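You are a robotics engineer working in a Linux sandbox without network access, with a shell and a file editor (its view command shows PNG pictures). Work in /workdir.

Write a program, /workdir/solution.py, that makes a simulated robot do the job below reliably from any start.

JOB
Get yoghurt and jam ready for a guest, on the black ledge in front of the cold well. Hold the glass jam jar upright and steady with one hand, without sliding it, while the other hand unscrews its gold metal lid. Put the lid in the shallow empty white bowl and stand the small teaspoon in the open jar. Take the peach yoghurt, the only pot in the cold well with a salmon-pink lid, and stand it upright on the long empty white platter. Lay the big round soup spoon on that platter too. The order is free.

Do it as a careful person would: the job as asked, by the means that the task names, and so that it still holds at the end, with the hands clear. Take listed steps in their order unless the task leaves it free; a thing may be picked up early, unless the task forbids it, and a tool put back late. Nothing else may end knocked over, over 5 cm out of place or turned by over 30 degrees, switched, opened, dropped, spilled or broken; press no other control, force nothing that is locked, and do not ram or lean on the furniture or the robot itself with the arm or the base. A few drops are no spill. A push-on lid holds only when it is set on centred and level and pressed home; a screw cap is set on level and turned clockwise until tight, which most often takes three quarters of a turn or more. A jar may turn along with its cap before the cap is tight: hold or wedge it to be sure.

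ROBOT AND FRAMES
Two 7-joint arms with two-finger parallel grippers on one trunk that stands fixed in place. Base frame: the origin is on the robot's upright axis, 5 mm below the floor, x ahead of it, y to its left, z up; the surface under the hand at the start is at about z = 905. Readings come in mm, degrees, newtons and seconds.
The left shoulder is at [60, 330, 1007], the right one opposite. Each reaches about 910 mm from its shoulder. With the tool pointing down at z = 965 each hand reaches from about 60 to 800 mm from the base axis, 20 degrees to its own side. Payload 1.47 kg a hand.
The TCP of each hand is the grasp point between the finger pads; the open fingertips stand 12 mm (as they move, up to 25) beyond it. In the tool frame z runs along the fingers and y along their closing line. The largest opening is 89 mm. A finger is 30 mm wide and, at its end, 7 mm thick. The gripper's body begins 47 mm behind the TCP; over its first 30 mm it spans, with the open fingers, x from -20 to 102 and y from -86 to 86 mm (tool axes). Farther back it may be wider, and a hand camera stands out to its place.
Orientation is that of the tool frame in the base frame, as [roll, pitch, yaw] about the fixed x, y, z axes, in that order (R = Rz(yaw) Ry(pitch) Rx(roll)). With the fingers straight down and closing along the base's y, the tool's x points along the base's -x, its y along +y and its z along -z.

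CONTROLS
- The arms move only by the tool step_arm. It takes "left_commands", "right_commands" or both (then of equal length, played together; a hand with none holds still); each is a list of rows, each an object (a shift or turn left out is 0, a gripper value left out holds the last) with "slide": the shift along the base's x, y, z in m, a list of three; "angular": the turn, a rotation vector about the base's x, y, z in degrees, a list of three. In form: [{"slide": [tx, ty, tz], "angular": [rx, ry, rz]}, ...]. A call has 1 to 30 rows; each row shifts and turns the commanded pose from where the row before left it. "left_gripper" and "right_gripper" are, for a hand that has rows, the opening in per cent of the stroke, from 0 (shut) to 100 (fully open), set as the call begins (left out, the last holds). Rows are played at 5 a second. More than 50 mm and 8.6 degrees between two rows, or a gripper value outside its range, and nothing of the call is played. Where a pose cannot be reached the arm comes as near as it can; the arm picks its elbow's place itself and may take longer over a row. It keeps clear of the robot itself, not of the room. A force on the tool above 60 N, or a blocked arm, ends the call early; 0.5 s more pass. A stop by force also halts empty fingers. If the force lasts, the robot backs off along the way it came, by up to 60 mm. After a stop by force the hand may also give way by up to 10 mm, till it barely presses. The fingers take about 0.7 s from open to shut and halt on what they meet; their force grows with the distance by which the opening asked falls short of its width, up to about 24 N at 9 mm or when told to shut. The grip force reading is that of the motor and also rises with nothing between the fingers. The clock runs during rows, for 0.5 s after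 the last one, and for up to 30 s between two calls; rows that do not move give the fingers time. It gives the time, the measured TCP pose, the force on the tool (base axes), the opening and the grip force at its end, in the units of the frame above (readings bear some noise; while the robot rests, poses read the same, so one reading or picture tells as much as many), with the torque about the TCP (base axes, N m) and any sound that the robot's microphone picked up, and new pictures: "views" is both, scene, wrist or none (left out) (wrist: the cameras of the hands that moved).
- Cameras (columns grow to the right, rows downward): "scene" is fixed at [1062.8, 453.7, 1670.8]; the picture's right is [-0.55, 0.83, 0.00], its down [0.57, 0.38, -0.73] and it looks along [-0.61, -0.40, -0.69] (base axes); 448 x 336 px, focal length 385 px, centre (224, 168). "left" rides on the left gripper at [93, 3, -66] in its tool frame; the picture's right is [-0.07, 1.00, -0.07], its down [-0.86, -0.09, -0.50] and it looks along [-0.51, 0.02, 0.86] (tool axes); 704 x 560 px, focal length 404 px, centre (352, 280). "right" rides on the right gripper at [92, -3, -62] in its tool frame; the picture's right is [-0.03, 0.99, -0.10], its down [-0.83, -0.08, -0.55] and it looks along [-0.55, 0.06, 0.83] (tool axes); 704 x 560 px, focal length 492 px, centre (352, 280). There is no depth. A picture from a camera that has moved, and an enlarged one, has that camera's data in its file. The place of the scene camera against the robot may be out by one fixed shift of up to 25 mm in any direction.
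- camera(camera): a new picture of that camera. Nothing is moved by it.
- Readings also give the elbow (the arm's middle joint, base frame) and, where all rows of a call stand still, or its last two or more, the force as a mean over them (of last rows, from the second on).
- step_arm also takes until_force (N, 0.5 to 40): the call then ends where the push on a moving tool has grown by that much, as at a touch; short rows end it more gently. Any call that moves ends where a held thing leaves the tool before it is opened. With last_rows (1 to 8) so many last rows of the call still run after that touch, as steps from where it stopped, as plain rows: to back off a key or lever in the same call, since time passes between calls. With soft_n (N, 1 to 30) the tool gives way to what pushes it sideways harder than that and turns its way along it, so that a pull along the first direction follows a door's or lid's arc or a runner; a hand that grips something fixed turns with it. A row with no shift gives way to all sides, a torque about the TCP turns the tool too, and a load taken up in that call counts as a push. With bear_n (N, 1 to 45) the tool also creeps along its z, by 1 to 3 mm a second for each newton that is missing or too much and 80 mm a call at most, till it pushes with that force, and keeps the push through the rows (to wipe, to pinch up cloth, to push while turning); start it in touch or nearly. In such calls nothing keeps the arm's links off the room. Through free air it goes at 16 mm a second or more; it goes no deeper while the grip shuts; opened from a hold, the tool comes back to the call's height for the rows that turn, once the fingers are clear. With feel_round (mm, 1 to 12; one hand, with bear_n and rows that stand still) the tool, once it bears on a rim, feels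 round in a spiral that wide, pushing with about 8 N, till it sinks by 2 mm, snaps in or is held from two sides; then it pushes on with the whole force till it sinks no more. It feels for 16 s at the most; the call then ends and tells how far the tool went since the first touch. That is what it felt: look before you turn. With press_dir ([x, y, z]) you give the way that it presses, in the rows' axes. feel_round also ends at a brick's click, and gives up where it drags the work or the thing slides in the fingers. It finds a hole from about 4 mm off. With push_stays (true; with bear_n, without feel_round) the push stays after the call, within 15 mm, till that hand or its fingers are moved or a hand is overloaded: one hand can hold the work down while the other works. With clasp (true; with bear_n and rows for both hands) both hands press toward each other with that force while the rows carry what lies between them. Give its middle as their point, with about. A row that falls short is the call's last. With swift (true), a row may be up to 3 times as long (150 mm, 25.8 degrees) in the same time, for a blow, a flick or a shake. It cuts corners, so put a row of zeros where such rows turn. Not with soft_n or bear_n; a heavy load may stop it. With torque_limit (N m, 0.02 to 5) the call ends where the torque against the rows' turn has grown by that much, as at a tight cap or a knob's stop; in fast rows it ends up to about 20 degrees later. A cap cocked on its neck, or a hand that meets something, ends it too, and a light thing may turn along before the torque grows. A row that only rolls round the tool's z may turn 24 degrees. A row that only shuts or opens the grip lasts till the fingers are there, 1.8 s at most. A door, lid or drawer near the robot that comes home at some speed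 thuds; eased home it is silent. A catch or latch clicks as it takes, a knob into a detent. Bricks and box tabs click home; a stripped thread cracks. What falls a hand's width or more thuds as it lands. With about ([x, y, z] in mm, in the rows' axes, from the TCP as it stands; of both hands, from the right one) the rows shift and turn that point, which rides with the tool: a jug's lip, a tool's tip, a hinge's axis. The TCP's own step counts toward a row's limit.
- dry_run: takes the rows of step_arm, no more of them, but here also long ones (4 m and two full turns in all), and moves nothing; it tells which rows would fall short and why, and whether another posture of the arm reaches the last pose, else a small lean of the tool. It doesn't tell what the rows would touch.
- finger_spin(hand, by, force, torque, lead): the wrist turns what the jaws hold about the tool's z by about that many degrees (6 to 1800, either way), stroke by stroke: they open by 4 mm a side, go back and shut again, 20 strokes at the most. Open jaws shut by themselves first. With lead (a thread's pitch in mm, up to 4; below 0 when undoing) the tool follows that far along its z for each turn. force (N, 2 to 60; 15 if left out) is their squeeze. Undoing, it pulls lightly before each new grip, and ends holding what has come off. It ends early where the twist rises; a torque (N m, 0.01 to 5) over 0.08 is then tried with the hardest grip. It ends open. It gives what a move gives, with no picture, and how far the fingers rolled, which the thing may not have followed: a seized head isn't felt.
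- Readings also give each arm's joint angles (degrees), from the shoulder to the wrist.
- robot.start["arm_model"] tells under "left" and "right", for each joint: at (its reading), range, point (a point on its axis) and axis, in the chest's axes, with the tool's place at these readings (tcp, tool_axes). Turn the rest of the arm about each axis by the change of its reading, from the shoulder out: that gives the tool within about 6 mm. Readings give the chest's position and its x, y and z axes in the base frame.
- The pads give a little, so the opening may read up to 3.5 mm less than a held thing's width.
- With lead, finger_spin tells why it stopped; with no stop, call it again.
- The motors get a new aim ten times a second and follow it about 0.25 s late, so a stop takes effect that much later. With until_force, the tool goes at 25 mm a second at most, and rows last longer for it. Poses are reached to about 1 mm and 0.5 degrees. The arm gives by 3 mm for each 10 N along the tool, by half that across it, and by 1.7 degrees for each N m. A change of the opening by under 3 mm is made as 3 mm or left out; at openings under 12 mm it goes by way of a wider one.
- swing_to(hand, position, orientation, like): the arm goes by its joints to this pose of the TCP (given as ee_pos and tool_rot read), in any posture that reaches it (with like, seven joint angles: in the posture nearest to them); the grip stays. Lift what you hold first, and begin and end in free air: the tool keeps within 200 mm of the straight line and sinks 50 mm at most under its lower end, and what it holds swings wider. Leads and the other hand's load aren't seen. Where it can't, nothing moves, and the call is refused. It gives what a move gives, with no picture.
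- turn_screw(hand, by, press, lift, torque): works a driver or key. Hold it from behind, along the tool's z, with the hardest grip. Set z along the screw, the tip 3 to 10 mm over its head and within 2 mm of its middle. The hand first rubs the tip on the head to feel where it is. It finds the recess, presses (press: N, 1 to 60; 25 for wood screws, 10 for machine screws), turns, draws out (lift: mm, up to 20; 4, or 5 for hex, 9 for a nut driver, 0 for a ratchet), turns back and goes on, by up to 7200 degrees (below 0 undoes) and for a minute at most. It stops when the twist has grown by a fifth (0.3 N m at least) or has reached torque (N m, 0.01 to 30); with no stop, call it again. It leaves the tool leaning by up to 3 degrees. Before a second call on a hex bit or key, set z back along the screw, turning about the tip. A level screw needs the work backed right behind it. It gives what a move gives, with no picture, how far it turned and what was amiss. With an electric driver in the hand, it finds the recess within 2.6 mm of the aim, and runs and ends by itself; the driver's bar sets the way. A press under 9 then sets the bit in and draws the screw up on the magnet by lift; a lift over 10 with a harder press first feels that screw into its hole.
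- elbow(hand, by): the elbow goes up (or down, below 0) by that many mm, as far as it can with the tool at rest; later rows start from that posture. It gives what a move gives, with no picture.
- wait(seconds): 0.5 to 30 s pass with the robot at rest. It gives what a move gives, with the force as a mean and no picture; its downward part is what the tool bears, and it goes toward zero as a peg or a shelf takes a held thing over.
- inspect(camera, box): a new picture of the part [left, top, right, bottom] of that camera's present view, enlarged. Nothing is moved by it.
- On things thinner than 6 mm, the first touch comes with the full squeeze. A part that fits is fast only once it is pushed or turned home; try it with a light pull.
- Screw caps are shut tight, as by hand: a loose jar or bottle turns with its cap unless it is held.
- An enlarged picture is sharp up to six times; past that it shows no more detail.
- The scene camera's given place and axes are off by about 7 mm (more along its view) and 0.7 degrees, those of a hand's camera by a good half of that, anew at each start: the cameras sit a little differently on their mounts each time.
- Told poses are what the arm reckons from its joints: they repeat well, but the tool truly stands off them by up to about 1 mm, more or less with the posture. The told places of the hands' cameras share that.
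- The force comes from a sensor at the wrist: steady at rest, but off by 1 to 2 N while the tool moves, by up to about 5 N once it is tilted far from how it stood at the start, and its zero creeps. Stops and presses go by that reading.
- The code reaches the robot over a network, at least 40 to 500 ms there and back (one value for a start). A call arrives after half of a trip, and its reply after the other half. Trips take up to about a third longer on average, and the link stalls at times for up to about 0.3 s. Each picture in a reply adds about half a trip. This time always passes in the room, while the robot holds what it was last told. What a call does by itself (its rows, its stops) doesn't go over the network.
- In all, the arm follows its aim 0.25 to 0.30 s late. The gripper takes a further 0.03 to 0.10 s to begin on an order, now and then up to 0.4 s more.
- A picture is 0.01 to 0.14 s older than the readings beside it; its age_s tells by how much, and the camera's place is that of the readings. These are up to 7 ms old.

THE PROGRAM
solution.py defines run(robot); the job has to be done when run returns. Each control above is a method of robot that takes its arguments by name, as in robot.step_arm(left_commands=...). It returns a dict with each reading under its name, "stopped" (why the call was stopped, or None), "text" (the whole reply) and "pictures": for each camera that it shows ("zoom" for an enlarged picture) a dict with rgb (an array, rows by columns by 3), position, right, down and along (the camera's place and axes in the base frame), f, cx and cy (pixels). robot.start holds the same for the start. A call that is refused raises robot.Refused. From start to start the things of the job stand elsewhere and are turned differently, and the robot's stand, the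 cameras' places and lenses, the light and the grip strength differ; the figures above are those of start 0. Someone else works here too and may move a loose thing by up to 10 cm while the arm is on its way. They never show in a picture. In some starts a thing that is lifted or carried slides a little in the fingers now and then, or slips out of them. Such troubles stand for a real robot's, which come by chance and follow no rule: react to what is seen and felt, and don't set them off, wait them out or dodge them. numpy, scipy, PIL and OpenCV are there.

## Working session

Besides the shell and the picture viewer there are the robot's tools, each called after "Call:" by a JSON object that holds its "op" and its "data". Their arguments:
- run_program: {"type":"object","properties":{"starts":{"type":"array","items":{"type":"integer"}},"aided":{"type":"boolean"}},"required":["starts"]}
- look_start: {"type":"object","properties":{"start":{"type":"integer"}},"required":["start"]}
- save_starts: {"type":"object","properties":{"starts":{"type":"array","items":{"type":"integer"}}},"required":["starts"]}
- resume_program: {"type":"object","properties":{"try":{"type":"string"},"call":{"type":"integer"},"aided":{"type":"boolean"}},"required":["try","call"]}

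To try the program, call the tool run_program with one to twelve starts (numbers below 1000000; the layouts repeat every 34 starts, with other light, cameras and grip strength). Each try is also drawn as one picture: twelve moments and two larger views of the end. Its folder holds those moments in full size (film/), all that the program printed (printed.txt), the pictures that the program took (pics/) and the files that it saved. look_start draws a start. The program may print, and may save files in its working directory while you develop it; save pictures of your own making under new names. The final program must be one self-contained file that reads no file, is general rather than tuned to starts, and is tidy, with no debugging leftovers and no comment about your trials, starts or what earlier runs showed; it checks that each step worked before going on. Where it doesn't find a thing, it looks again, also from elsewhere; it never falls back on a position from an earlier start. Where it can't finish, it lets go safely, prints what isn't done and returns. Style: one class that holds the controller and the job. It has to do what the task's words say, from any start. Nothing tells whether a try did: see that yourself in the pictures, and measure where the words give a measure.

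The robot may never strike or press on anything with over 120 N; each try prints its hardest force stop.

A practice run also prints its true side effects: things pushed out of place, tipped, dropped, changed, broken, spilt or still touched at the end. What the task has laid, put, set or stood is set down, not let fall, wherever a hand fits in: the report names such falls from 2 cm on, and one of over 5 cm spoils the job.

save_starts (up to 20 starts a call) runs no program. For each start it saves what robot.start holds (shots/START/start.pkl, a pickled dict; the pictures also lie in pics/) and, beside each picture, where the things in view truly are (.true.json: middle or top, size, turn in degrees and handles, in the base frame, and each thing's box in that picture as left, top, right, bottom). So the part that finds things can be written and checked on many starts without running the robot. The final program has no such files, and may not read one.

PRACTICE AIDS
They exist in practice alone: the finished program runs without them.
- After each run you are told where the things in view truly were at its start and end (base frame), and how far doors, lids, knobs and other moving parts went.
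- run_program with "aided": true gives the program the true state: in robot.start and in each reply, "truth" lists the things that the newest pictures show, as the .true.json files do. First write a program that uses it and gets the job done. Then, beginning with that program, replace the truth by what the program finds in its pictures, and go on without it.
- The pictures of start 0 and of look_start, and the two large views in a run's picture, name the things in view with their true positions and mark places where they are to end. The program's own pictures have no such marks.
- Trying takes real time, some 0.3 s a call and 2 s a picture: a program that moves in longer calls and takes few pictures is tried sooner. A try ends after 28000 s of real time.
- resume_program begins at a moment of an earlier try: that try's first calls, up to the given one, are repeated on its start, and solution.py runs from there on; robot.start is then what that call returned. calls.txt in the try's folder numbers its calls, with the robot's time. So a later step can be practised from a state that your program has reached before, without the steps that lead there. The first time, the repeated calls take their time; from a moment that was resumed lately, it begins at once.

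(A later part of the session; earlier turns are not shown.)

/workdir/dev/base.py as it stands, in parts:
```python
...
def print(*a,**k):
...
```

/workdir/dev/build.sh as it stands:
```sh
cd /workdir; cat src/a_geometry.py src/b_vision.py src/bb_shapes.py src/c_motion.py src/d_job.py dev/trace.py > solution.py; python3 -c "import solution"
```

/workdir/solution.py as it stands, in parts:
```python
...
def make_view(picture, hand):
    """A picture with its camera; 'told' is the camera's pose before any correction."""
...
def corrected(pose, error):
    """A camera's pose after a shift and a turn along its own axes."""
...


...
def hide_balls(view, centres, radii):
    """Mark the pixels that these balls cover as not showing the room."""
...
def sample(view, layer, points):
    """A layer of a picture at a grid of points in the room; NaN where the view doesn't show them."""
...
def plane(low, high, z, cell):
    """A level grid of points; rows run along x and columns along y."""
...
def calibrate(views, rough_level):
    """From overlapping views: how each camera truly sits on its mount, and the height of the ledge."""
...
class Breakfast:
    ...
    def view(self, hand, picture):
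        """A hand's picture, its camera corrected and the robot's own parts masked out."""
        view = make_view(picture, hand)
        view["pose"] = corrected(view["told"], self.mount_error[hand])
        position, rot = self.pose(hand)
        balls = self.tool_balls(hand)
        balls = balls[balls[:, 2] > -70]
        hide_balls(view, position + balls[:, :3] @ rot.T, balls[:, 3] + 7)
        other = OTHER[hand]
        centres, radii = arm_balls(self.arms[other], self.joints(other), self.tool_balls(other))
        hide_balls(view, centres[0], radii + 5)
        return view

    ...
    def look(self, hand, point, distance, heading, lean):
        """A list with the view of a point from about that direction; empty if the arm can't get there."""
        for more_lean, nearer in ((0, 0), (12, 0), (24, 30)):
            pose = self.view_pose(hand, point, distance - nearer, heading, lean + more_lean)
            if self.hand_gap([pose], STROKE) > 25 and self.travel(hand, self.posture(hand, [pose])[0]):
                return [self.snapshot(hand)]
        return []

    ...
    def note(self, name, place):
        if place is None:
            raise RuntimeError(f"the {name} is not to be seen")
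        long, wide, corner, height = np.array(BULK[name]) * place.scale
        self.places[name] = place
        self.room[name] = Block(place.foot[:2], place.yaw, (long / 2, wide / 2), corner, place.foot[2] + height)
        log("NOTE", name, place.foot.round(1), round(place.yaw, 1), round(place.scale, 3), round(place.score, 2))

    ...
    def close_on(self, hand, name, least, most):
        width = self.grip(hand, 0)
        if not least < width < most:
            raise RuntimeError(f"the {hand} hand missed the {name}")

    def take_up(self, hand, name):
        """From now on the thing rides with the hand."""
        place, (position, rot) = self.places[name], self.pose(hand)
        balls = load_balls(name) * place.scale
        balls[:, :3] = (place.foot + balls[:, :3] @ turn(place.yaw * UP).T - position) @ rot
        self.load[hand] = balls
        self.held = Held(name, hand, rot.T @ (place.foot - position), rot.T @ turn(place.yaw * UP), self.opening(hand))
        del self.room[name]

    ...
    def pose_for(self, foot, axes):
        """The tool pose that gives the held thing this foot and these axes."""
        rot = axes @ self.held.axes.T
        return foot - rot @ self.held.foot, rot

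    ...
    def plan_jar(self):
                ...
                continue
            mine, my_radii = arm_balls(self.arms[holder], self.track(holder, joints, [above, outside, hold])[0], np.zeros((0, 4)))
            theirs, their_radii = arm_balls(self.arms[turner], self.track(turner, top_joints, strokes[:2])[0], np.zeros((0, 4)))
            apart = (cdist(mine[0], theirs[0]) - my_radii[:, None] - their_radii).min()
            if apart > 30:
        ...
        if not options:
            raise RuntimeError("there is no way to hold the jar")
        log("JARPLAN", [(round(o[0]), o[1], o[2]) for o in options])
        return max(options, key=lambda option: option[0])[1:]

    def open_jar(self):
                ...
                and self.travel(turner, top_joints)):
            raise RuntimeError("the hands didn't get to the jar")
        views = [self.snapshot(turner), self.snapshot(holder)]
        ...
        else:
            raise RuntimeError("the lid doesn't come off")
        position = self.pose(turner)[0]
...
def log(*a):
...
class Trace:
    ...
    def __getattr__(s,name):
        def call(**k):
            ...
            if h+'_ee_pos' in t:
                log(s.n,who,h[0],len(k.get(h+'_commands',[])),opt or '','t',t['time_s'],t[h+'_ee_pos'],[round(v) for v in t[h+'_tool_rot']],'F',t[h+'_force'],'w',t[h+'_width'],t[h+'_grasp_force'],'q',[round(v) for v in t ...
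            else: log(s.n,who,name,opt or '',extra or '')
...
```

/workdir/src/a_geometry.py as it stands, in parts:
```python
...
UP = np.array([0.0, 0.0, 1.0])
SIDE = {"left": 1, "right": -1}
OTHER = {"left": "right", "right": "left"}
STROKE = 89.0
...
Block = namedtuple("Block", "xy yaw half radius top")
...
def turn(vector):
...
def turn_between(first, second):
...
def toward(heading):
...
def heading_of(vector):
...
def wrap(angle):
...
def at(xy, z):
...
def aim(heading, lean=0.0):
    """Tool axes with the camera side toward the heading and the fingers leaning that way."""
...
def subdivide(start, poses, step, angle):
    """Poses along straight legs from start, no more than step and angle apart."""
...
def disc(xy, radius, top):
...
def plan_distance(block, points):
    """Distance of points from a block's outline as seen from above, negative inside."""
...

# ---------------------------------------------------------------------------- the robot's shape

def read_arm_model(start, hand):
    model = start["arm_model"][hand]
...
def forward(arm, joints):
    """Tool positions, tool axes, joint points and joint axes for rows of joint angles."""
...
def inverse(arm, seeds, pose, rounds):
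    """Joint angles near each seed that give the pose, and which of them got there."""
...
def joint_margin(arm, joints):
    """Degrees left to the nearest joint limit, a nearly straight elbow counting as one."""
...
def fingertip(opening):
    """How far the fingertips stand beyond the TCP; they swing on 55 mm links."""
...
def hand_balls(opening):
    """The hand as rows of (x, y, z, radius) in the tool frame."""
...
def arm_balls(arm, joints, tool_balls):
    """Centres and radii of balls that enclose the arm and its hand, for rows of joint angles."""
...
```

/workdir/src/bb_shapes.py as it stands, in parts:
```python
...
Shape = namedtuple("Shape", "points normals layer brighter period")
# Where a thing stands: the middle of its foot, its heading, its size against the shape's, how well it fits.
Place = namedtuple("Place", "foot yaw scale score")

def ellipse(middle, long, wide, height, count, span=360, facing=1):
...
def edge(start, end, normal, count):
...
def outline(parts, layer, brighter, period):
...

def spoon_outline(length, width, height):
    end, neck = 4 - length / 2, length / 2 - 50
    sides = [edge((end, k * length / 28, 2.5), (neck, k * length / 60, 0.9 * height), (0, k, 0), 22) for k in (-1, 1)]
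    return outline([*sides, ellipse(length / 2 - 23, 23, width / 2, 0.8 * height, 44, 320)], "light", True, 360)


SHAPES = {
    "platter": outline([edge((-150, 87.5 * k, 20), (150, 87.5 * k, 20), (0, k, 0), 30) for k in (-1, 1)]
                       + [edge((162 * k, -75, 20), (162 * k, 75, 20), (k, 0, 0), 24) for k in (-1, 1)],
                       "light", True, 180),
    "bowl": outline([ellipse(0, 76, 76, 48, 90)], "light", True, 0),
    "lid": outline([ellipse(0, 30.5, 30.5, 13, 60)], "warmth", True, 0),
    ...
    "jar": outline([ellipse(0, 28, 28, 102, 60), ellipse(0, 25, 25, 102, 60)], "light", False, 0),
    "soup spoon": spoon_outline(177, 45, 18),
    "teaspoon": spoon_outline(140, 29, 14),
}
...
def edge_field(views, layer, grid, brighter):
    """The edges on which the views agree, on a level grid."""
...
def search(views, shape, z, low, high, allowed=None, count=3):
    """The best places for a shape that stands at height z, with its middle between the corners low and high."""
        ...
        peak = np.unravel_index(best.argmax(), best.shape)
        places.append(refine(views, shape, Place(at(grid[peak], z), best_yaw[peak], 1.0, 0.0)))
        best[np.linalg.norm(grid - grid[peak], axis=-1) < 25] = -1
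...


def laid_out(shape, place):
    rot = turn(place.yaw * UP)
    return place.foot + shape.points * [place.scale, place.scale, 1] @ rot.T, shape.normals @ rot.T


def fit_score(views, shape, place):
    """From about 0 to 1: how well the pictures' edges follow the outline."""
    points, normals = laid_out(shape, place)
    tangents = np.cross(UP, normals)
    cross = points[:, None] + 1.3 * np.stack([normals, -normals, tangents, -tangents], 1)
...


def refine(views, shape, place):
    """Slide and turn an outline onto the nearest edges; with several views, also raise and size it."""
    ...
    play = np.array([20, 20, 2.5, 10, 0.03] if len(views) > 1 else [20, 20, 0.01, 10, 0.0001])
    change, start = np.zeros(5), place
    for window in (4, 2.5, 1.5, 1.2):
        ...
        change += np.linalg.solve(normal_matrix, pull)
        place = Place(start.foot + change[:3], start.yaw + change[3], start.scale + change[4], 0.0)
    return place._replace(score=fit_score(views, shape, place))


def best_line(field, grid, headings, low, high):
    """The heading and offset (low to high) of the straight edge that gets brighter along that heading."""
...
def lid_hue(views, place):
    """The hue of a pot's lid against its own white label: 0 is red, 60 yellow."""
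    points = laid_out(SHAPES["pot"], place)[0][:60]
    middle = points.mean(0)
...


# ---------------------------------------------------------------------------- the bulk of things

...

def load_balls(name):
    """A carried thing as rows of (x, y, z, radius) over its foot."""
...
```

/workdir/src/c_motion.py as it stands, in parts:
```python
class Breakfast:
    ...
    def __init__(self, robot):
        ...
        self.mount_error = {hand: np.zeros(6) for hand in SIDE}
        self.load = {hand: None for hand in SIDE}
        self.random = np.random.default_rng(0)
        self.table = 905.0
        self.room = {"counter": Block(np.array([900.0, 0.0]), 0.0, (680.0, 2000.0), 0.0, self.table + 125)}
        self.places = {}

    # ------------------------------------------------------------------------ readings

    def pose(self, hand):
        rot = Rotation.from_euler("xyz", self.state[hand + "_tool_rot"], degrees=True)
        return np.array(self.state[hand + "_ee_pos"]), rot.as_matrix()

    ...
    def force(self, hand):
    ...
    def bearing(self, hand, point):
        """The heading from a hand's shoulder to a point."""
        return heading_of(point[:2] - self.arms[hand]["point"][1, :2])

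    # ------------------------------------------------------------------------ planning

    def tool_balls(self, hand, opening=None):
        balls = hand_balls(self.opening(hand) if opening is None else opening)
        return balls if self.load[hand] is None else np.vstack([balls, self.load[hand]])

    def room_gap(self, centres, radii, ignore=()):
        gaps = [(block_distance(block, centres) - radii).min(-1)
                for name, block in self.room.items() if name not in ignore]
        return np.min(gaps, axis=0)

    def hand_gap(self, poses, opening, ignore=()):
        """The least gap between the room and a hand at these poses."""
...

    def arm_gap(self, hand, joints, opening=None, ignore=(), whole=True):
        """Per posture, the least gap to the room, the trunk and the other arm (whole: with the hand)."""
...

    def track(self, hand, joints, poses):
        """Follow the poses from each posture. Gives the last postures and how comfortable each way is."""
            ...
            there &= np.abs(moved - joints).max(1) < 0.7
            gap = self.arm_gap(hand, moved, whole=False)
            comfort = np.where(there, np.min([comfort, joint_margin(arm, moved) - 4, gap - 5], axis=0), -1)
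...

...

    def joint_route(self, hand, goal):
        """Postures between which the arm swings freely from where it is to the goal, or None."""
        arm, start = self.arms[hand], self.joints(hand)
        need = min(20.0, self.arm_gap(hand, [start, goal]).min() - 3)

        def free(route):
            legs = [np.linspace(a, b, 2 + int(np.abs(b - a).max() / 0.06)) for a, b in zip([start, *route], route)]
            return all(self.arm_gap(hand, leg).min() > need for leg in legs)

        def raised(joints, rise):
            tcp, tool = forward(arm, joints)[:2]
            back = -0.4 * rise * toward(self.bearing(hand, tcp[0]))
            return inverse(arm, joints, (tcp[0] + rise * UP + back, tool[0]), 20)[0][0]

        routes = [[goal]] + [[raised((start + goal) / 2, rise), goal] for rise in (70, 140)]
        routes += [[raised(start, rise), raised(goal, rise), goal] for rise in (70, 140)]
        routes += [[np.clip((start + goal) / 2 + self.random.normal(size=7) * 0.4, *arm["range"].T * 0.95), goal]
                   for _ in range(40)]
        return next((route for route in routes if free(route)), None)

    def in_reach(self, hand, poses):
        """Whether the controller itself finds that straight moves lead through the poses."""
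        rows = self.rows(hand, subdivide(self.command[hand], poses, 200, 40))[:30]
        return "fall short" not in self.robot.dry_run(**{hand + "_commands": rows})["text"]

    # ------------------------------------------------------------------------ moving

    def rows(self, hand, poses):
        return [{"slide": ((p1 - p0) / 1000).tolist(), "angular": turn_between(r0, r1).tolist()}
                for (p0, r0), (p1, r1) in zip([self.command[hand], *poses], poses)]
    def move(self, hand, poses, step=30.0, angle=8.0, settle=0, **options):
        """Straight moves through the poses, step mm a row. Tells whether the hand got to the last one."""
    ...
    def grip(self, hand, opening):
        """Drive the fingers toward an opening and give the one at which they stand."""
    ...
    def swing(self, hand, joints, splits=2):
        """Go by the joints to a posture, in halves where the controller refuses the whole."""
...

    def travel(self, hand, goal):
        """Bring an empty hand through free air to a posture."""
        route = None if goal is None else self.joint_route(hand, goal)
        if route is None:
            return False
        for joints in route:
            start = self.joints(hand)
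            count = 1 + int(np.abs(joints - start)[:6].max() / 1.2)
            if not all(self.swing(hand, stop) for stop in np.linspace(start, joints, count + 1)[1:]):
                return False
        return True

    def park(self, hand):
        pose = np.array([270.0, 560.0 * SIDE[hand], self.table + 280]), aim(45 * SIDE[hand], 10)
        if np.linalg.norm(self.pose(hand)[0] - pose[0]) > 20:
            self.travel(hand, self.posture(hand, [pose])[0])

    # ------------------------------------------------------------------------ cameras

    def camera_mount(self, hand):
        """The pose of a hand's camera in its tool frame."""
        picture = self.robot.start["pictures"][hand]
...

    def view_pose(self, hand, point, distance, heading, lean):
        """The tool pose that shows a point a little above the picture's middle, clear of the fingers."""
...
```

View /tmp/m.png

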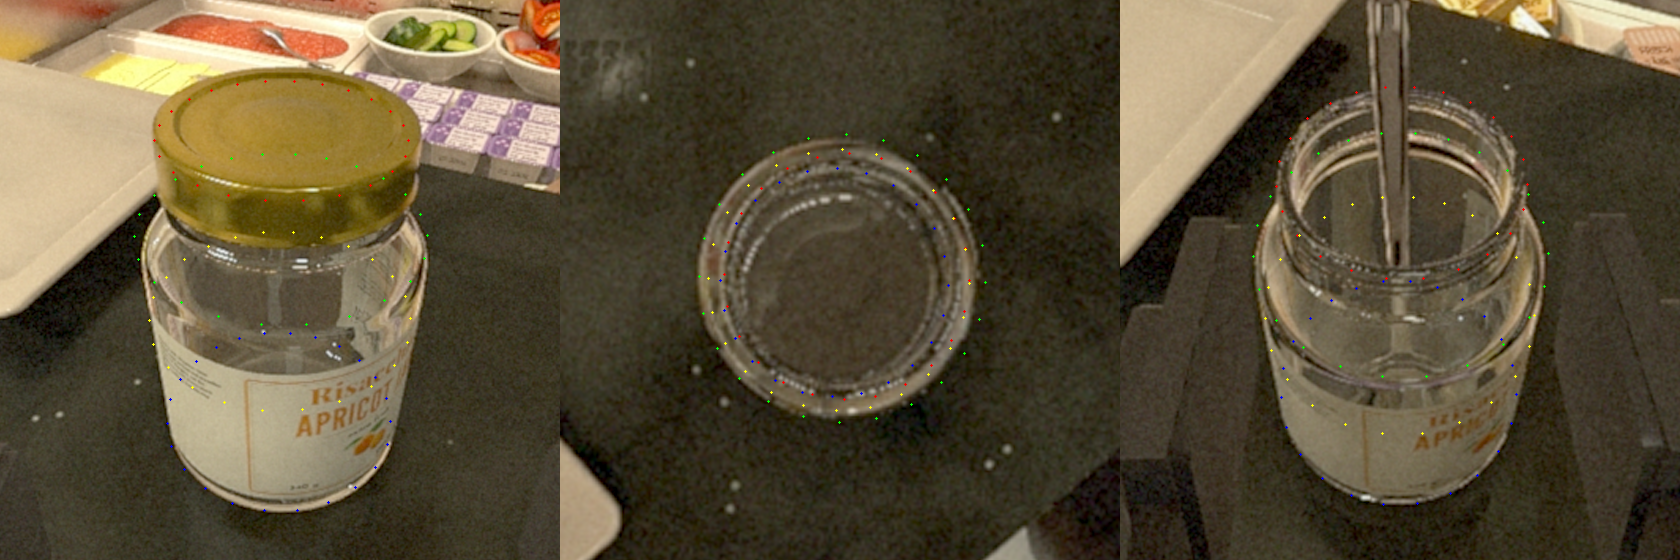

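```bash
cd /workdir && python3 - <<'E'
import re
s=open('src/bb_shapes.py').read()
s=s.replace('''# Where a thing stands: the middle of its foot, its heading, its size against the shape's, how well it fits.
Place = namedtuple("Place", "foot yaw scale score")''','''# Where a shape stands: the middle of its foot, its heading, its scale and how well it fits the pictures.
Place = namedtuple("Place", "shape foot yaw scale score")''')
s=s.replace('''def spoon_outline(length, width, height):
    end, neck = 4 - length / 2, length / 2 - 50
    sides = [edge((end, k * length / 28, 2.5), (neck, k * length / 60, 0.9 * height), (0, k, 0), 22) for k in (-1, 1)]
    return outline([*sides, ellipse(length / 2 - 23, 23, width / 2, 0.8 * height, 44, 320)], "light", True, 360)
''','''def spoon_outline(length, scoop, width, height):
    end, neck = 4 - length / 2, length / 2 - scoop - 4
    sides = [edge((end, k * length / 28, 2.5), (neck, k * length / 60, 0.9 * height), (0, k, 0), 22) for k in (-1, 1)]
    head = ellipse((length - scoop) / 2, scoop / 2, width / 2, 0.8 * height, 44, 320)
    return outline([*sides, head], "light", False, 360)
''')
s=s.replace('spoon_outline(177, 45, 18)','spoon_outline(177, 48, 47, 18)').replace('spoon_outline(140, 29, 14)','spoon_outline(140, 46, 29, 14)')
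s=s.replace('refine(views, shape, Place(at(grid[peak], z), best_yaw[peak], 1.0, 0.0))','refine(views, Place(shape, at(grid[peak], z), best_yaw[peak], 1.0, 0.0))')
s=s.replace('''def laid_out(shape, place):
    rot = turn(place.yaw * UP)
    return place.foot + shape.points * [place.scale, place.scale, 1] @ rot.T, shape.normals @ rot.T
''','''def laid_out(place):
    rot = turn(place.yaw * UP)
    return place.foot + place.shape.points * [place.scale, place.scale, 1] @ rot.T, place.shape.normals @ rot.T


def share_seen(view, place):
    return np.isfinite(sample(view, "light", laid_out(place)[0][None])).mean()
''')
s=s.replace('def fit_score(views, shape, place):','def fit_score(views, place):').replace('def refine(views, shape, place):','def refine(views, place):')
s=s.replace('''    points, normals = laid_out(shape, place)
    tangents''','''    shape, (points, normals) = place.shape, laid_out(place)
    tangents''')
s=s.replace('change, start = np.zeros(5), place','change, start, shape = np.zeros(5), place, place.shape').replace('laid_out(shape, place)','laid_out(place)')
s=s.replace('place = Place(start.foot','place = Place(shape, start.foot').replace('fit_score(views, shape, place)','fit_score(views, place)').replace('laid_out(SHAPES["pot"], place)','laid_out(place)')
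i=s.index('# ---------------------------------------------------------------------------- the bulk of things')
s=s[:i]+'''# ---------------------------------------------------------------------------- the things of the job

# Where each thing is to end.
HOME = {"soup spoon": "platter", "lid": "bowl", "pot": "platter", "teaspoon": "jar"}
# Length, width, corner radius and height.
BULK = {"platter": (326, 176, 10, 22), "bowl": (152, 152, 76, 50), "jar": (72, 72, 36, 103), "lid": (62, 62, 31, 14),
        "pot": (72, 72, 36, 66), "soup spoon": (177, 46, 20, 18), "teaspoon": (140, 29, 14, 14)}
# The heights over the ledge at which a thing may stand.
LEVELS = {"platter": (0,), "bowl": (0,), "jar": (0,), "lid": (92, 3), "pot": (-130, 2),
          "soup spoon": (0, 6), "teaspoon": (0, 6)}
# The openings between which the fingers have hold of a thing.
WIDTHS = {"jar": (62, 80), "lid": (54, 68), "pot": (50, 80), "soup spoon": (2.5, 16), "teaspoon": (2.5, 14)}
# A thing in a hand: its foot, its axes and its balls in the tool frame.
Held = namedtuple("Held", "name hand foot axes balls")


'''+s[s.index('def load_balls'):]
open('src/bb_shapes.py','w').write(s)

s=open('src/a_geometry.py').read()
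s=s.replace('''

# ---------------------------------------------------------------------------- the robot's shape''','''

def rise_over(block, centres, radii):
    """How far balls have to be raised to pass over a block."""
    side = np.maximum(plan_distance(block, centres), 0)
    rise = block.top + np.sqrt(np.maximum(radii ** 2 - side ** 2, 0)) - centres[..., 2]
    return np.where(side < radii, rise, -np.inf)


# ---------------------------------------------------------------------------- the robot's shape''')
open('src/a_geometry.py','w').write(s)

s=open('src/c_motion.py').read()
s=s.replace('''        self.load = {hand: None for hand in SIDE}
''','')
s=s.replace('''        self.places = {}
''','''        self.places = {}
        self.held = None
        self.ways_out = []        # hands that have reached in, each with the pose to which it backs out
        self.lost = set(BULK)     # things that have to be looked for
        self.fallen = set()       # things that fell and have yet to be set down by hand
        self.hard_to_see = set()  # things that a close look missed although they were in their place
''')
s=s.replace('''        return heading_of(point[:2] - self.arms[hand]["point"][1, :2])
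''','''        return heading_of(point[:2] - self.arms[hand]["point"][1, :2])

    def stretch(self, hand, points):
        """The level distance from a hand's shoulder to points."""
        return np.linalg.norm(points[..., :2] - self.arms[hand]["point"][1, :2], axis=-1)

    def holds(self, hand):
        return self.held is not None and self.held.hand == hand

    def grips(self, hand, name):
        return WIDTHS[name][0] < self.opening(hand) < WIDTHS[name][1]
''')
s=s.replace('''    def tool_balls(self, hand, opening=None):
        balls = hand_balls(self.opening(hand) if opening is None else opening)
        return balls if self.load[hand] is None else np.vstack([balls, self.load[hand]])
''','''    def tool_balls(self, hand):
        balls = hand_balls(self.opening(hand))
        return np.vstack([balls, self.held.balls]) if self.holds(hand) else balls
''')
a=s.index('    def arm_gap(');b=s.index('    def track(')
s=s[:a]+'''    def arm_gap(self, hand, joints, reaching=False):
        """Per posture, the least gap to the other arm, the trunk and the room, which a reaching hand may touch."""
        balls, other = self.tool_balls(hand), OTHER[hand]
        centres, radii = arm_balls(self.arms[hand], joints, balls)
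        theirs, their_radii = arm_balls(self.arms[other], self.joints(other), self.tool_balls(other))
        between = cdist(centres.reshape(-1, 3), theirs[0]) - their_radii
        to_other = (between.min(1).reshape(centres.shape[:2]) - radii).min(1)
        to_trunk = (np.linalg.norm(centres[..., :2] - [-124, 0], axis=-1) - radii).min(1) - 30
        count = len(radii) - reaching * len(balls)
        return np.min([self.room_gap(centres[:, :count], radii[:count]), to_other - 10, to_trunk], axis=0)

'''+s[b:]
s=s.replace('self.arm_gap(hand, moved, whole=False)','self.arm_gap(hand, moved, reaching=True)')
a=s.index('    def joint_route(');b=s.index('    def in_reach(')
s=s[:a]+'''    def joint_route(self, hand, goal):
        """Postures between which the arm swings freely from where it is to the goal, or None."""
        arm, ends = self.arms[hand], np.array([self.joints(hand), goal])
        end_gaps = self.arm_gap(hand, ends)

        def free(first, last):
            leg = np.linspace(first, last, 3 + int(np.abs(last - first).max() / 0.05))
            needed = (end_gaps - 3 + 40 * cdist(leg[:, :6], ends[:, :6])).min(1)
            return (self.arm_gap(hand, leg) > np.minimum(needed, 25)).all()

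        def nudged(joints):
            tcp, tool = (rows[0] for rows in forward(arm, joints)[:2])
            shift, twist = self.random.normal(size=(2, 3)) * [[45], [12]]
            return inverse(arm, joints, (tcp + shift + 45 * (UP - tool[:, 2]), turn(twist) @ tool), 10)[0][0]

        if free(*ends):
            return [goal]
        trees = [[ends[0]]], [[ends[1]]]
        for side in (0, 1) * 150:
            branch = trees[side][int(len(trees[side]) * self.random.random() ** 2)]
            joints = nudged(branch[-1])
            if joint_margin(arm, joints) > 4 and free(branch[-1], joints):
                trees[side].append([*branch, joints])
                for other in trees[1 - side][:1] + trees[1 - side][1:][-2:]:
                    if free(joints, other[-1]):
                        return [*branch, joints, *other[::-1]][::1 - 2 * side][1:]
        return None

'''+s[b:]
a=s.index('    def travel(');b=s.index('    # ------------------------------------------------------------------------ cameras')
s=s[:a]+'''    def travel(self, hand, goal):
        """Bring an empty hand through free air to a posture. Tells whether it got there."""
        route = None if goal is None else self.joint_route(hand, goal)
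        if route is None:
            return False
        for joints in route:
            start = self.joints(hand)
            count = 1 + int(np.abs(joints - start)[:6].max() / 1.2)
            if not all(self.swing(hand, stop) for stop in np.linspace(start, joints, count + 1)[1:]):
                return False
        return True

    def park(self, hand):
        """Bring an empty hand out of the way, with its fingers open."""
        pose = np.array([270.0, 560.0 * SIDE[hand], self.table + 280]), aim(45 * SIDE[hand], 10)
        if np.linalg.norm(self.pose(hand)[0] - pose[0]) > 30 and not self.travel(hand, self.posture(hand, [pose])[0]):
            raise RuntimeError(f"the {hand} hand can't get out of the way")
        if self.opening(hand) < STROKE - 3:
            self.grip(hand, STROKE)

'''+s[b:]
open('src/c_motion.py','w').write(s+"\n")
E
cat > src/d_job.py <<'E'
    def view(self, hand, picture):
        """A hand's picture, its camera corrected and the robot's own parts masked out."""
        view = make_view(picture, hand)
        view["pose"] = corrected(view["told"], self.mount_error[hand])
        position, rot = self.pose(hand)
        balls = self.tool_balls(hand)
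        balls = balls[balls[:, 2] > -70]
        hide_balls(view, position + balls[:, :3] @ rot.T, balls[:, 3] + 5)
        other = OTHER[hand]
        centres, radii = arm_balls(self.arms[other], self.joints(other), self.tool_balls(other))
        hide_balls(view, centres[0], radii + 5)
        return view

    def snapshot(self, hand):
        self.state = self.robot.wait(seconds=0.5)
        return self.view(hand, self.robot.camera(camera=hand)["pictures"][hand])

    def look(self, hand, point, distance, heading, lean):
        """A list with the view of a point from about that direction; empty if the arm can't get there."""
        for more_lean, farther in ((0, 0), (12, 0), (24, -30), (30, 100)):
            pose = self.view_pose(hand, point, distance + farther, heading, lean + more_lean)
            if self.hand_gap([pose], STROKE) > 30 and self.travel(hand, self.posture(hand, [pose])[0]):
                return [self.snapshot(hand)]
        return []

    def look_around(self, point, directions=((-40, 50), (0, 10), (40, 50))):
        """Views of a point by a free hand, each from so far aside and with such a lean."""
        hand = OTHER[self.held.hand] if self.held else self.hands_for(point, point)[0]
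        if not self.held:
            self.park(OTHER[hand])
        heading = self.bearing(hand, point)
        return [view for aside, lean in directions for view in self.look(hand, point, 350, heading + aside, lean)]

    def sweep(self, spread=0.0):
        """Views of the whole ledge and of the well, their directions varied by about the spread."""
        stops = {"left": [(450, 90, -10, 22), (740, 170, -30, 45), (450, 310, -25, 30), (450, 520, 30, 22)],
                 "right": [(450, -110, 10, 22), (740, -200, 30, 45), (740, -340, -15, 35), (450, -330, 25, 30),
                           (450, -540, -30, 22)]}
        hands, views = [hand for hand in SIDE if not self.holds(hand)], []
        self.park(hands[-1])
        for hand in hands:
            for x, y, *direction in stops[hand]:
                point = np.array([x, y, self.table - 80 * (x > 700)])
                views += self.look(hand, point, 400, *(direction + spread * self.random.normal(size=2)))
            self.park(hand)
        return views

    # ------------------------------------------------------------------------ where things are

    def survey(self):
        views = [self.snapshot(hand) for hand in SIDE] + self.sweep()
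        self.mount_error, self.table, shared = calibrate(views, self.table)
        for view in views:
            view["pose"] = corrected(view["told"], self.mount_error[view["hand"]])
        log("CAL", self.table, shared, self.mount_error)
        self.find_counter(views)
        for name in ("platter", "bowl", *HOME):
            self.find(name, views)

    def find_counter(self, views):
        grid = plane((200, -600), (1000, 600), self.table, 2)
        field = edge_field(views, "light", grid, True)
        heading, rear = best_line(field, grid, np.arange(-15, 15, 0.25), 480, 720)
        front = -best_line(field, grid, [heading + 180], 240 - rear, 340 - rear)[1]
        behind = grid @ toward(heading) > rear
        well_end = best_line(field * behind, grid, [heading + 90], -560, -200)[1]
        ahead, left = toward(heading)[:2], toward(heading + 90)[:2]
        self.room = {
            "ledge": Block(ahead * (front + rear) / 2, heading, ((rear - front) / 2, 2000), 0, self.table),
            "counter": Block(ahead * (rear + 400) + left * (well_end - 800), heading, (400, 800), 0, self.table + 20),
            "well": Block(ahead * (rear + 400), heading, (400, 2000), 0, self.table - 45)}
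        log("COUNTER", heading, front, rear, well_end)

    def find(self, name, views, near=None):
        """Search the views for a thing, everywhere or near a point, and note it. Tells whether it was found."""
        def allowed(points):
            inside = plan_distance(self.room["well" if level < 0 else "ledge"], points) < 15
            if name == "teaspoon" and "soup spoon" in self.room:
                inside &= plan_distance(self.room["soup spoon"], points) > -10
            return inside

        places = []
        for level in LEVELS[name]:
            corners = ((550, -600), (1100, 600)) if level < 0 else ((200, -720), (720, 720))
            if near is not None:
                corners = near[:2] - 180, near[:2] + 180
            places += search(views, SHAPES[name], self.table + level, *corners, allowed, 12 if level < 0 else 3)
        log("FIND", name, len(views), [(p.foot.round().tolist(), round(p.yaw), round(p.score, 2)) for p in places])
        places = sorted((place for place in places if place.score > LEAST_SCORE[name]), key=lambda place: -place.score)
        if name == "pot":
            places = self.sort_out_pots(places, views)
        if places:
            self.note(name, places[0])
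        return bool(places)

    def sort_out_pots(self, pots, views):
        """Give a list with the pot whose lid is salmon pink, if there is one; the rest become obstacles."""
        tints = [abs(np.nan_to_num(lid_hue(views, pot), nan=180) - 13) for pot in pots]
        log("POTS", [(p.foot.round().tolist(), round(p.score, 2), np.round(lid_hue(views, p)).item()) for p in pots])
        peach = [pots.pop(np.argmin(tints))] if pots and min(tints) < 13 else []
        for pot in pots:
            self.room[f"pot at {pot.foot.round()}"] = disc(pot.foot, 35.5 * pot.scale, pot.foot[2] + 66)
        return peach

    def note(self, name, place):
        long, wide, corner, height = BULK[name]
        self.places[name] = place
        self.room[name] = Block(place.foot[:2], place.yaw, (long / 2, wide / 2), corner, place.foot[2] + height)
        self.lost.discard(name)
        log("NOTE", name, place.foot.round(1), round(place.yaw, 1), round(place.scale, 3), round(place.score, 2))
        if name == "lid" and self.jar_is_shut():
            self.note("jar", place._replace(shape=SHAPES["jar"], foot=at(place.foot, self.table)))

    def jar_is_shut(self):
        return "lid" in self.room and self.places["lid"].foot[2] > self.table + 70

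    def confirm(self, name, view):
        """Check, as far as a view shows it, that a thing is in its place, and make that place more exact."""
        old = self.places[name]
        new, seen = refine([view], old), share_seen(view, old)
        log("CONFIRM", name, (new.foot - old.foot).round(1), round(new.yaw - old.yaw, 1), round(new.score / (seen + 1e-6), 2), "seen", round(seen, 2))
        if new.score > 0.75 * LEAST_SCORE[name] * seen and np.linalg.norm(new.foot - old.foot) < 7:
            if seen > 0.6:
                self.note(name, new)
        elif seen > 0.15 and name not in self.hard_to_see:
            self.lost.add(name)
            raise RuntimeError(f"the {name} isn't where it was")

    def relocate(self, name):
        """Look for a thing around its last place, and then everywhere."""
        old = self.places.get(name)
        if old and self.find(name, self.look_around(laid_out(old)[0].mean(0)), old.foot):
            if np.linalg.norm(self.places[name].foot - old.foot) < 3:
                self.hard_to_see.add(name)
        elif not self.find(name, self.sweep(spread=12)):
            raise RuntimeError(f"the {name} is not to be seen")

    def is_served(self, name):
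        home = HOME[name]
        if name not in self.room or name in self.fallen or {name, home} & self.lost:
            return False
        return plan_distance(self.room[home], laid_out(self.places[name])[0]).max() < -5

    # ------------------------------------------------------------------------ taking things

    def hands_for(self, source, goal):
        """The hands, first the one that is better placed to take a thing from here to there."""
        return sorted(SIDE, key=lambda hand: max(1.3 * self.stretch(hand, source), self.stretch(hand, goal)))

    def best_grasp(self, hand, grasps):
        """Of grasps (pose, worth), the one that suits the arm best, with the posture in which it hovers over it."""
        best, choice = -np.inf, None
        for pose, worth in sorted(grasps, key=lambda grasp: -grasp[1])[:60]:
            hover = pose[0] - 100 * pose[1][:, 2], pose[1]
            if worth + 30 > best and self.hand_gap([hover], STROKE) > 3:
                joints, merit = self.posture(hand, [hover, pose, (at(pose[0], self.table + 110), pose[1])])
                if merit + worth > best:
                    best, choice = merit + worth, (pose, joints)
        return choice

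    def approach(self, name, grasps, opening):
        """Hover over the best of a hand's grasps and look again. Gives the hand and that grasp, corrected."""
        old = self.places[name]
        for hand in self.hands_for(old.foot, self.places[HOME[name]].foot):
            self.park(OTHER[hand])
            choice = self.best_grasp(hand, grasps(hand))
            if choice and self.travel(hand, choice[1]):
                break
        else:
            raise RuntimeError(f"no hand has a way to the {name}")
        position, rot = choice[0]
        log("GRASP", name, hand, position.round(1), round(heading_of(rot[:, 0])), round(np.degrees(np.arcsin(rot[2, 0]))))
        self.grip(hand, STROKE)
        self.confirm(name, self.snapshot(hand))
        self.grip(hand, opening)
        new = self.places[name]
        twist = turn((new.yaw - old.yaw) * UP * bool(new.shape.period))
        return hand, (new.foot + twist @ (position - old.foot), twist @ rot)

    def reach_in(self, hand, name, pose):
        """Advance gently along the fingers to the pose."""
        position, rot = pose
        self.ways_out.append((hand, self.command[hand]))
        back = (position - self.command[hand][0]) @ rot[:, 2]
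        if not self.move(hand, [(position - 0.8 * back * rot[:, 2], rot), pose], step=5, settle=1, until_force=4):
            self.lost.add(name)
            raise RuntimeError(f"the {hand} hand met something on its way to the {name}")

    def feel_down(self, hand, name, pose):
        """Sink to about the pose, until something bears the hand or what it holds. Gives the height over the pose."""
        position, rot = pose
        self.ways_out.append((hand, self.command[hand]))
        self.move(hand, [(at(position, self.command[hand][0][2]), rot)])
        for height, step in ((22, 5), (5, 2.5), (-10, 1)):
            stop = position + height * UP
            if self.command[hand][0][2] > stop[2] and not self.move(hand, [(stop, rot)], step=step, until_force=3):
                break
        height = self.pose(hand)[0][2] - position[2]
        log("FELT", name, round(height, 1))
        if height > 25:
            self.lost.add(name)
            raise RuntimeError(f"the {hand} hand met something on its way to the {name}")
        return height

    def close_on(self, hand, name):
        self.grip(hand, 0)
        if not self.grips(hand, name):
            self.lost.add(name)
            raise RuntimeError(f"the {hand} hand missed the {name}")

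    def take_up(self, hand, name):
        """From now on the thing rides with the hand."""
        place, (position, rot) = self.places[name], self.pose(hand)
        foot, axes, balls = rot.T @ (place.foot - position), rot.T @ turn(place.yaw * UP), load_balls(name)
        balls[:, :3] = foot + balls[:, :3] @ axes.T
        self.held = Held(name, hand, foot, axes, balls)
        self.ways_out.pop()
        del self.room[name]

    def take_flat(self, name, spots, opening, width):
        """Take a low thing with the fingertips on what it lies on; spots are (along it, heading to it, worth)."""
        place, grasps = self.places[name], []
        under = [key for key in ("ledge", "platter", "bowl")
                 if key in self.room and plan_distance(self.room[key], place.foot) < 0]
        for along, heading, worth in spots:
            pose = place.foot + along * place.scale * toward(place.yaw) + fingertip(opening) * UP, aim(place.yaw + heading)
            gap = self.hand_gap([pose, (pose[0] + 40 * UP, pose[1])], opening, (name, *under))
            if gap > 1:
                grasps.append((pose, worth + 3 * min(gap, 8)))
        hand, pose = self.approach(name, lambda hand: grasps, opening)
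        height = self.feel_down(hand, name, pose)
        self.shift(hand, max(fingertip(width) - fingertip(opening), 0.3) * UP)
        self.confirm(name, self.snapshot(hand))
        self.close_on(hand, name)
        self.take_up(hand, name)

    def check_hold(self):
        """If the held thing is gone from the fingers, count it as fallen and lost. Tells whether it is held."""
        if self.held and not self.grips(self.held.hand, self.held.name):
            name, place = self.held.name, self.held_place()
            print(f"the {name} slipped out of the {self.held.hand} hand")
            log("SLIPPED", name, place.foot.round())
            self.places[name] = place._replace(foot=at(place.foot, self.table))
            self.held = None
            self.lost.add(name)
            self.fallen.add(name)
        return self.held is not None

    def back_out(self):
        """Withdraw the hands that have reached in; one that carries nothing lets go first."""
        while self.ways_out:
            hand, pose = self.ways_out.pop()
            if not self.holds(hand) and self.state[hand + "_grasp_force"] > 5:
                self.grip(hand, self.opening(hand) + 18)
            self.move(hand, [pose], step=10)

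    # ------------------------------------------------------------------------ carrying and setting down

    def held_place(self):
        position, rot = self.pose(self.held.hand)
        return self.places[self.held.name]._replace(foot=position + rot @ self.held.foot,
                                                    yaw=heading_of(rot @ self.held.axes[:, 0]))

    def pose_for(self, foot, axes):
        """The tool pose that gives the held thing this foot and these axes."""
        rot = axes @ self.held.axes.T
        return foot - rot @ self.held.foot, rot

    def carry_way(self, goal, yaw):
        """A way to just over the goal, turning by yaw, that is short, low and over the ledge where it can be."""
        (p0, r0), (p1, r1) = self.command[self.held.hand], goal
        shares, balls = np.linspace(0, 1, 20), self.tool_balls(self.held.hand)
        tilt, radii = turn_between(r0, turn(-yaw * UP) @ r1), balls[:, 3] + 22
        rots = np.array([turn(share * yaw * UP) @ turn(share * tilt) @ r0 for share in shares])
        bend = np.outer(4 * shares * (1 - shares), toward(heading_of(p1 - p0) + 90))
        ways = []
        for bulge in (0, -60, 60, -120, 120):
            points = (p0 + np.outer(shares, p1 - p0) + bulge * bend) * [1, 1, 0]
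            length = 50 + np.linalg.norm(np.diff(points, axis=0), axis=1).sum()
            centres = points[:, None] + balls[:, :3] @ rots.transpose(0, 2, 1)
            z = np.max([self.table + radii - centres[..., 2],
                        *(rise_over(block, centres, radii) for block in self.room.values())], axis=(0, 2))
            z[[0, -1]] = np.maximum(z[[0, -1]], [p0[2], p1[2]])
            z = ndimage.maximum_filter1d(np.minimum(np.maximum.accumulate(z), np.maximum.accumulate(z[::-1])[::-1]), 3)
            outside = plan_distance(self.room["ledge"], points + rots @ self.held.foot) > -45
            ways.append((length * np.mean(z - self.table + 200 * outside), points + np.outer(z, UP)))
        return list(zip(min(ways, key=lambda way: way[0])[1], rots))

    def carry(self, goals, opening, onto):
        """Carry the held thing over the best of the goals (pose, worth) and give that; None if none is in reach."""
        hand, name = self.held.hand, self.held.name
        trips = []
        for goal, worth in goals:
            yaw = wrap(heading_of(goal[1][:, 1]) - heading_of(self.command[hand][1][:, 1]))
            if self.hand_gap([goal, (goal[0] - 80 * goal[1][:, 2], goal[1])], opening, ("ledge", onto)) > 8:
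                trips += [(worth - abs(angle) / 20, goal, angle) for angle in (yaw, yaw - np.copysign(360, yaw))
                          if abs(angle) < 290]
        options = []
        for worth, goal, yaw in sorted(trips, key=lambda trip: -trip[0])[:80]:
            if sum(option[0] > worth + 25 for option in options) < 3:
                way = self.carry_way(goal, yaw)
                comfort = self.track(hand, self.joints(hand), [self.command[hand], *way[:-1:3], way[-1], goal])[1][0]
                if comfort > 0:
                    options.append((worth + min(comfort, 25), goal, way))
        for merit, goal, way in sorted(options, key=lambda option: -option[0])[:8]:
            if self.in_reach(hand, [*way, goal]):
                log("CARRY", name, hand, round(merit), len(options), goal[0].round(), round(heading_of(goal[1][:, 0])), "top", round(max(p[2] for p, r in way) - self.table))
                if not (self.move(hand, way[:1], step=7) and self.move(hand, way[1:], step=28, angle=7, settle=1)
                        and self.check_hold()):
                    raise RuntimeError(f"the {name} didn't get to the {onto}")
                return goal
        return None

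    def set_down(self, pose, opening, onto, watcher=None):
        """Lower the held thing until it rests, let go and back away; the watcher's camera keeps the goal in view."""
        hand, name = self.held.hand, self.held.name
        if watcher:
            self.confirm(onto, self.snapshot(watcher))
        self.feel_down(hand, onto, pose)
        if watcher:
            self.confirm(onto, self.snapshot(watcher))
        if not self.check_hold():
            raise RuntimeError(f"the {name} wasn't set down")
        place = self.held_place()
        self.grip(hand, opening)
        self.held = None
        self.fallen.discard(name)
        self.note(name, place)
        self.ways_out[-1] = hand, (self.command[hand][0] - 80 * pose[1][:, 2], pose[1])
        self.back_out()

    def put_aside(self):
        """Set the held thing down on a free part of the ledge, where either hand can take it anew."""
        name = self.held.name
        spots = plane((300, -500), (620, 500), self.table, 30).reshape(-1, 3)
        spots = spots[plan_distance(self.room["ledge"], spots) < -20 - BULK[name][0] / 2]
        space = np.min([plan_distance(block, spots) for block in self.room.values() if block.top > self.table + 5], 0)
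        far = np.max([self.stretch(hand, spots) for hand in SIDE], 0)
        worth = 0.5 * np.minimum(space, 30 + BULK[name][0]) - 0.15 * np.maximum(far, 560)
        worth[space < BULK[name][0] / 2 + 15] = -np.inf
        goals = [(self.pose_for(spots[k], turn(yaw * UP)), worth[k])
                 for k in np.argsort(-worth)[:8] for yaw in range(0, 360, 45) if np.isfinite(worth[k])]
        opening = min(self.opening(self.held.hand) + 20, STROKE)
        self.park(OTHER[self.held.hand])
        pose = self.carry(goals, opening, "ledge")
        if pose is None:
            raise RuntimeError(f"there is no place to put the {name} down")
        self.set_down(pose, opening, "ledge")

    def deliver(self, poses, wider, watcher=None):
        """Bring the held thing home at one of these tool poses, or else put it aside. Tells which it was."""
        hand, home = self.held.hand, HOME[self.held.name]
        opening = min(self.opening(hand) + wider, STROKE)
        if watcher is None:
            self.park(OTHER[hand])
        pose = self.carry([(pose, 0) for pose in poses], opening, home)
        if pose is None:
            self.put_aside()
        else:
            self.set_down(pose, opening, home, watcher or hand)
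        return pose is not None

    # ------------------------------------------------------------------------ the job

    def platter_spot(self, along, across):
        """A spot on the platter's floor, so far from its middle toward the right shoulder."""
        platter = self.places["platter"]
        spot, shoulder = platter.foot.copy(), self.arms["right"]["point"][1] - platter.foot
        for distance, axis in ((along, toward(platter.yaw)), (across, toward(platter.yaw + 90))):
            spot += distance * axis * np.sign(axis @ shoulder)
        return at(spot, self.table + 4)

    def serve_soup_spoon(self):
        if not self.held:
            spots = [(along, heading, along / 2) for along in (8, -10, -30, -55) for heading in (0, 180)]
            self.take_flat("soup spoon", spots, 28, 8)
        yaw = self.places["platter"].yaw
        self.deliver([self.pose_for(self.platter_spot(-35, 15), turn((yaw + flip + skew) * UP))
                      for flip in (0, 180) for skew in (-15, 0, 15)], 20)

    def plan_jar(self):
        """Which hand holds the jar, the heading of both hands, and the postures from which they close in."""
        jar, options = self.places["jar"].foot, []
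        for holder, heading in product(SIDE, range(-180, 180, 15)):
            turner = OTHER[holder]
            hold, on_lid = self.jar_grasps(heading)
            outside = hold[0] - 75 * hold[1][:, 2], hold[1]
            way_in = [(outside[0] + 70 * UP, hold[1]), outside, hold]
            strokes = [(on_lid[0] + 45 * UP, on_lid[1]), *((on_lid[0], aim(heading + k)) for k in (0, -40, 40))]
            gap = self.hand_gap(subdivide(way_in[0], way_in[1:], 15, 90), STROKE, ("jar", "lid", "ledge"))
            if gap < 5 or abs(wrap(heading - self.bearing(holder, jar))) > 110:
                continue
            joints, merit = self.posture(holder, way_in)
            top_joints, top_merit = (None, 0) if joints is None else self.posture(turner, strokes)
            if top_joints is None:
                continue
            (mine, my_radii), (theirs, their_radii) = (
                arm_balls(self.arms[hand], [posture, *self.track(hand, posture, way)[0]], np.zeros((0, 4)))
                for hand, posture, way in ((holder, joints, way_in), (turner, top_joints, strokes[:2])))
            apart = min((cdist(a, b) - my_radii[:, None] - their_radii).min() for a, b in product(mine, theirs))
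            if apart > 30:
                worth = merit + top_merit + min(gap, 25) + 0.2 * min(apart, 120)
                worth += 25 * (self.stretch(turner, self.places["bowl"].foot) < 640)
                options.append((worth, holder, heading, joints, top_joints))
        if not options:
            raise RuntimeError("there is no way to hold the jar")
        log("JARPLAN", len(options), [(round(o[0]), o[1], o[2]) for o in sorted(options, key=lambda o: -o[0])[:3]])
        return max(options, key=lambda option: option[0])[1:]

    def jar_grasps(self, heading):
        """The poses of the hand that holds the jar from the side and of the one that turns its lid."""
        return ((self.places["jar"].foot + 52 * UP - 6 * toward(heading), aim(heading, 80)),
                (self.places["lid"].foot + fingertip(61) * UP, aim(heading)))

    def open_jar(self):
        for hand in SIDE:
            self.park(hand)
        holder, heading, joints, top_joints = self.plan_jar()
        turner = OTHER[holder]
        if not (self.travel(holder, joints) and self.shift(holder, -70 * UP, step=5, until_force=4)
                and self.travel(turner, top_joints)):
            self.lost.add("lid")
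            raise RuntimeError("the hands didn't get to the jar")
        self.confirm("lid", self.snapshot(turner))
        self.reach_in(holder, "lid", self.jar_grasps(heading)[0])
        self.confirm("lid", self.snapshot(turner))
        self.close_on(holder, "jar")
        self.reach_in(turner, "lid", self.jar_grasps(heading)[1])
        self.unscrew(holder, turner)
        position, rot = self.command[turner]
        self.places["lid"] = self.places["lid"]._replace(foot=position - fingertip(61) * UP)
        self.take_up(turner, "lid")
        self.shift(turner, 25 * UP, step=4)
        self.back_out()

    def unscrew(self, holder, turner):
        """Turn the lid anticlockwise, stroke by stroke, until it follows a light pull."""
        position, rot = self.command[turner]
        for _ in range(12):
            self.grip(turner, 73)
            self.move(turner, [(position, turn(-40 * UP) @ rot)], settle=2)
            unloaded = self.force(turner)[2]
            self.close_on(turner, "lid")
            self.move(turner, [(position, turn(-32 * UP) @ rot)], angle=2)
            position = position + 0.75 * UP
            if not (self.move(turner, [(position, turn(40 * UP) @ rot)], settle=1) and self.grips(holder, "jar")):
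                break
            for rise in (3.5, 7):
                self.move(turner, [(position + rise * UP, turn(40 * UP) @ rot)], step=1.2, settle=3)
                if self.force(turner)[2] < unloaded - 2.2:
                    break
            else:
                return
            self.move(turner, [(position, turn(40 * UP) @ rot)], step=2)
        raise RuntimeError("the lid doesn't come off")

    def serve_lid(self):
        if self.jar_is_shut():
            self.open_jar()
        elif not self.held:
            self.take_flat("lid", [(0, heading, 0) for heading in range(0, 360, 30)], 72, 61)
        if not self.check_hold():
            return
        floor = at(self.places["bowl"].foot, self.table + 10)
        self.deliver([self.pose_for(floor, turn(yaw * UP)) for yaw in range(0, 360, 30)], 6)

    def pot_grasps(self, hand):
        """Grasps of the pot's rim that clear its neighbours; a leaning hand reaches farther over the platter."""
        foot, grasps = self.places["pot"].foot, []
        needed_lean = (self.stretch(hand, self.platter_spot(92, 0)) - 640) / 4.3
        for heading, lean, aside in product(range(-180, 180, 5), (0, 10, 20, 30), (0, -3, -6)):
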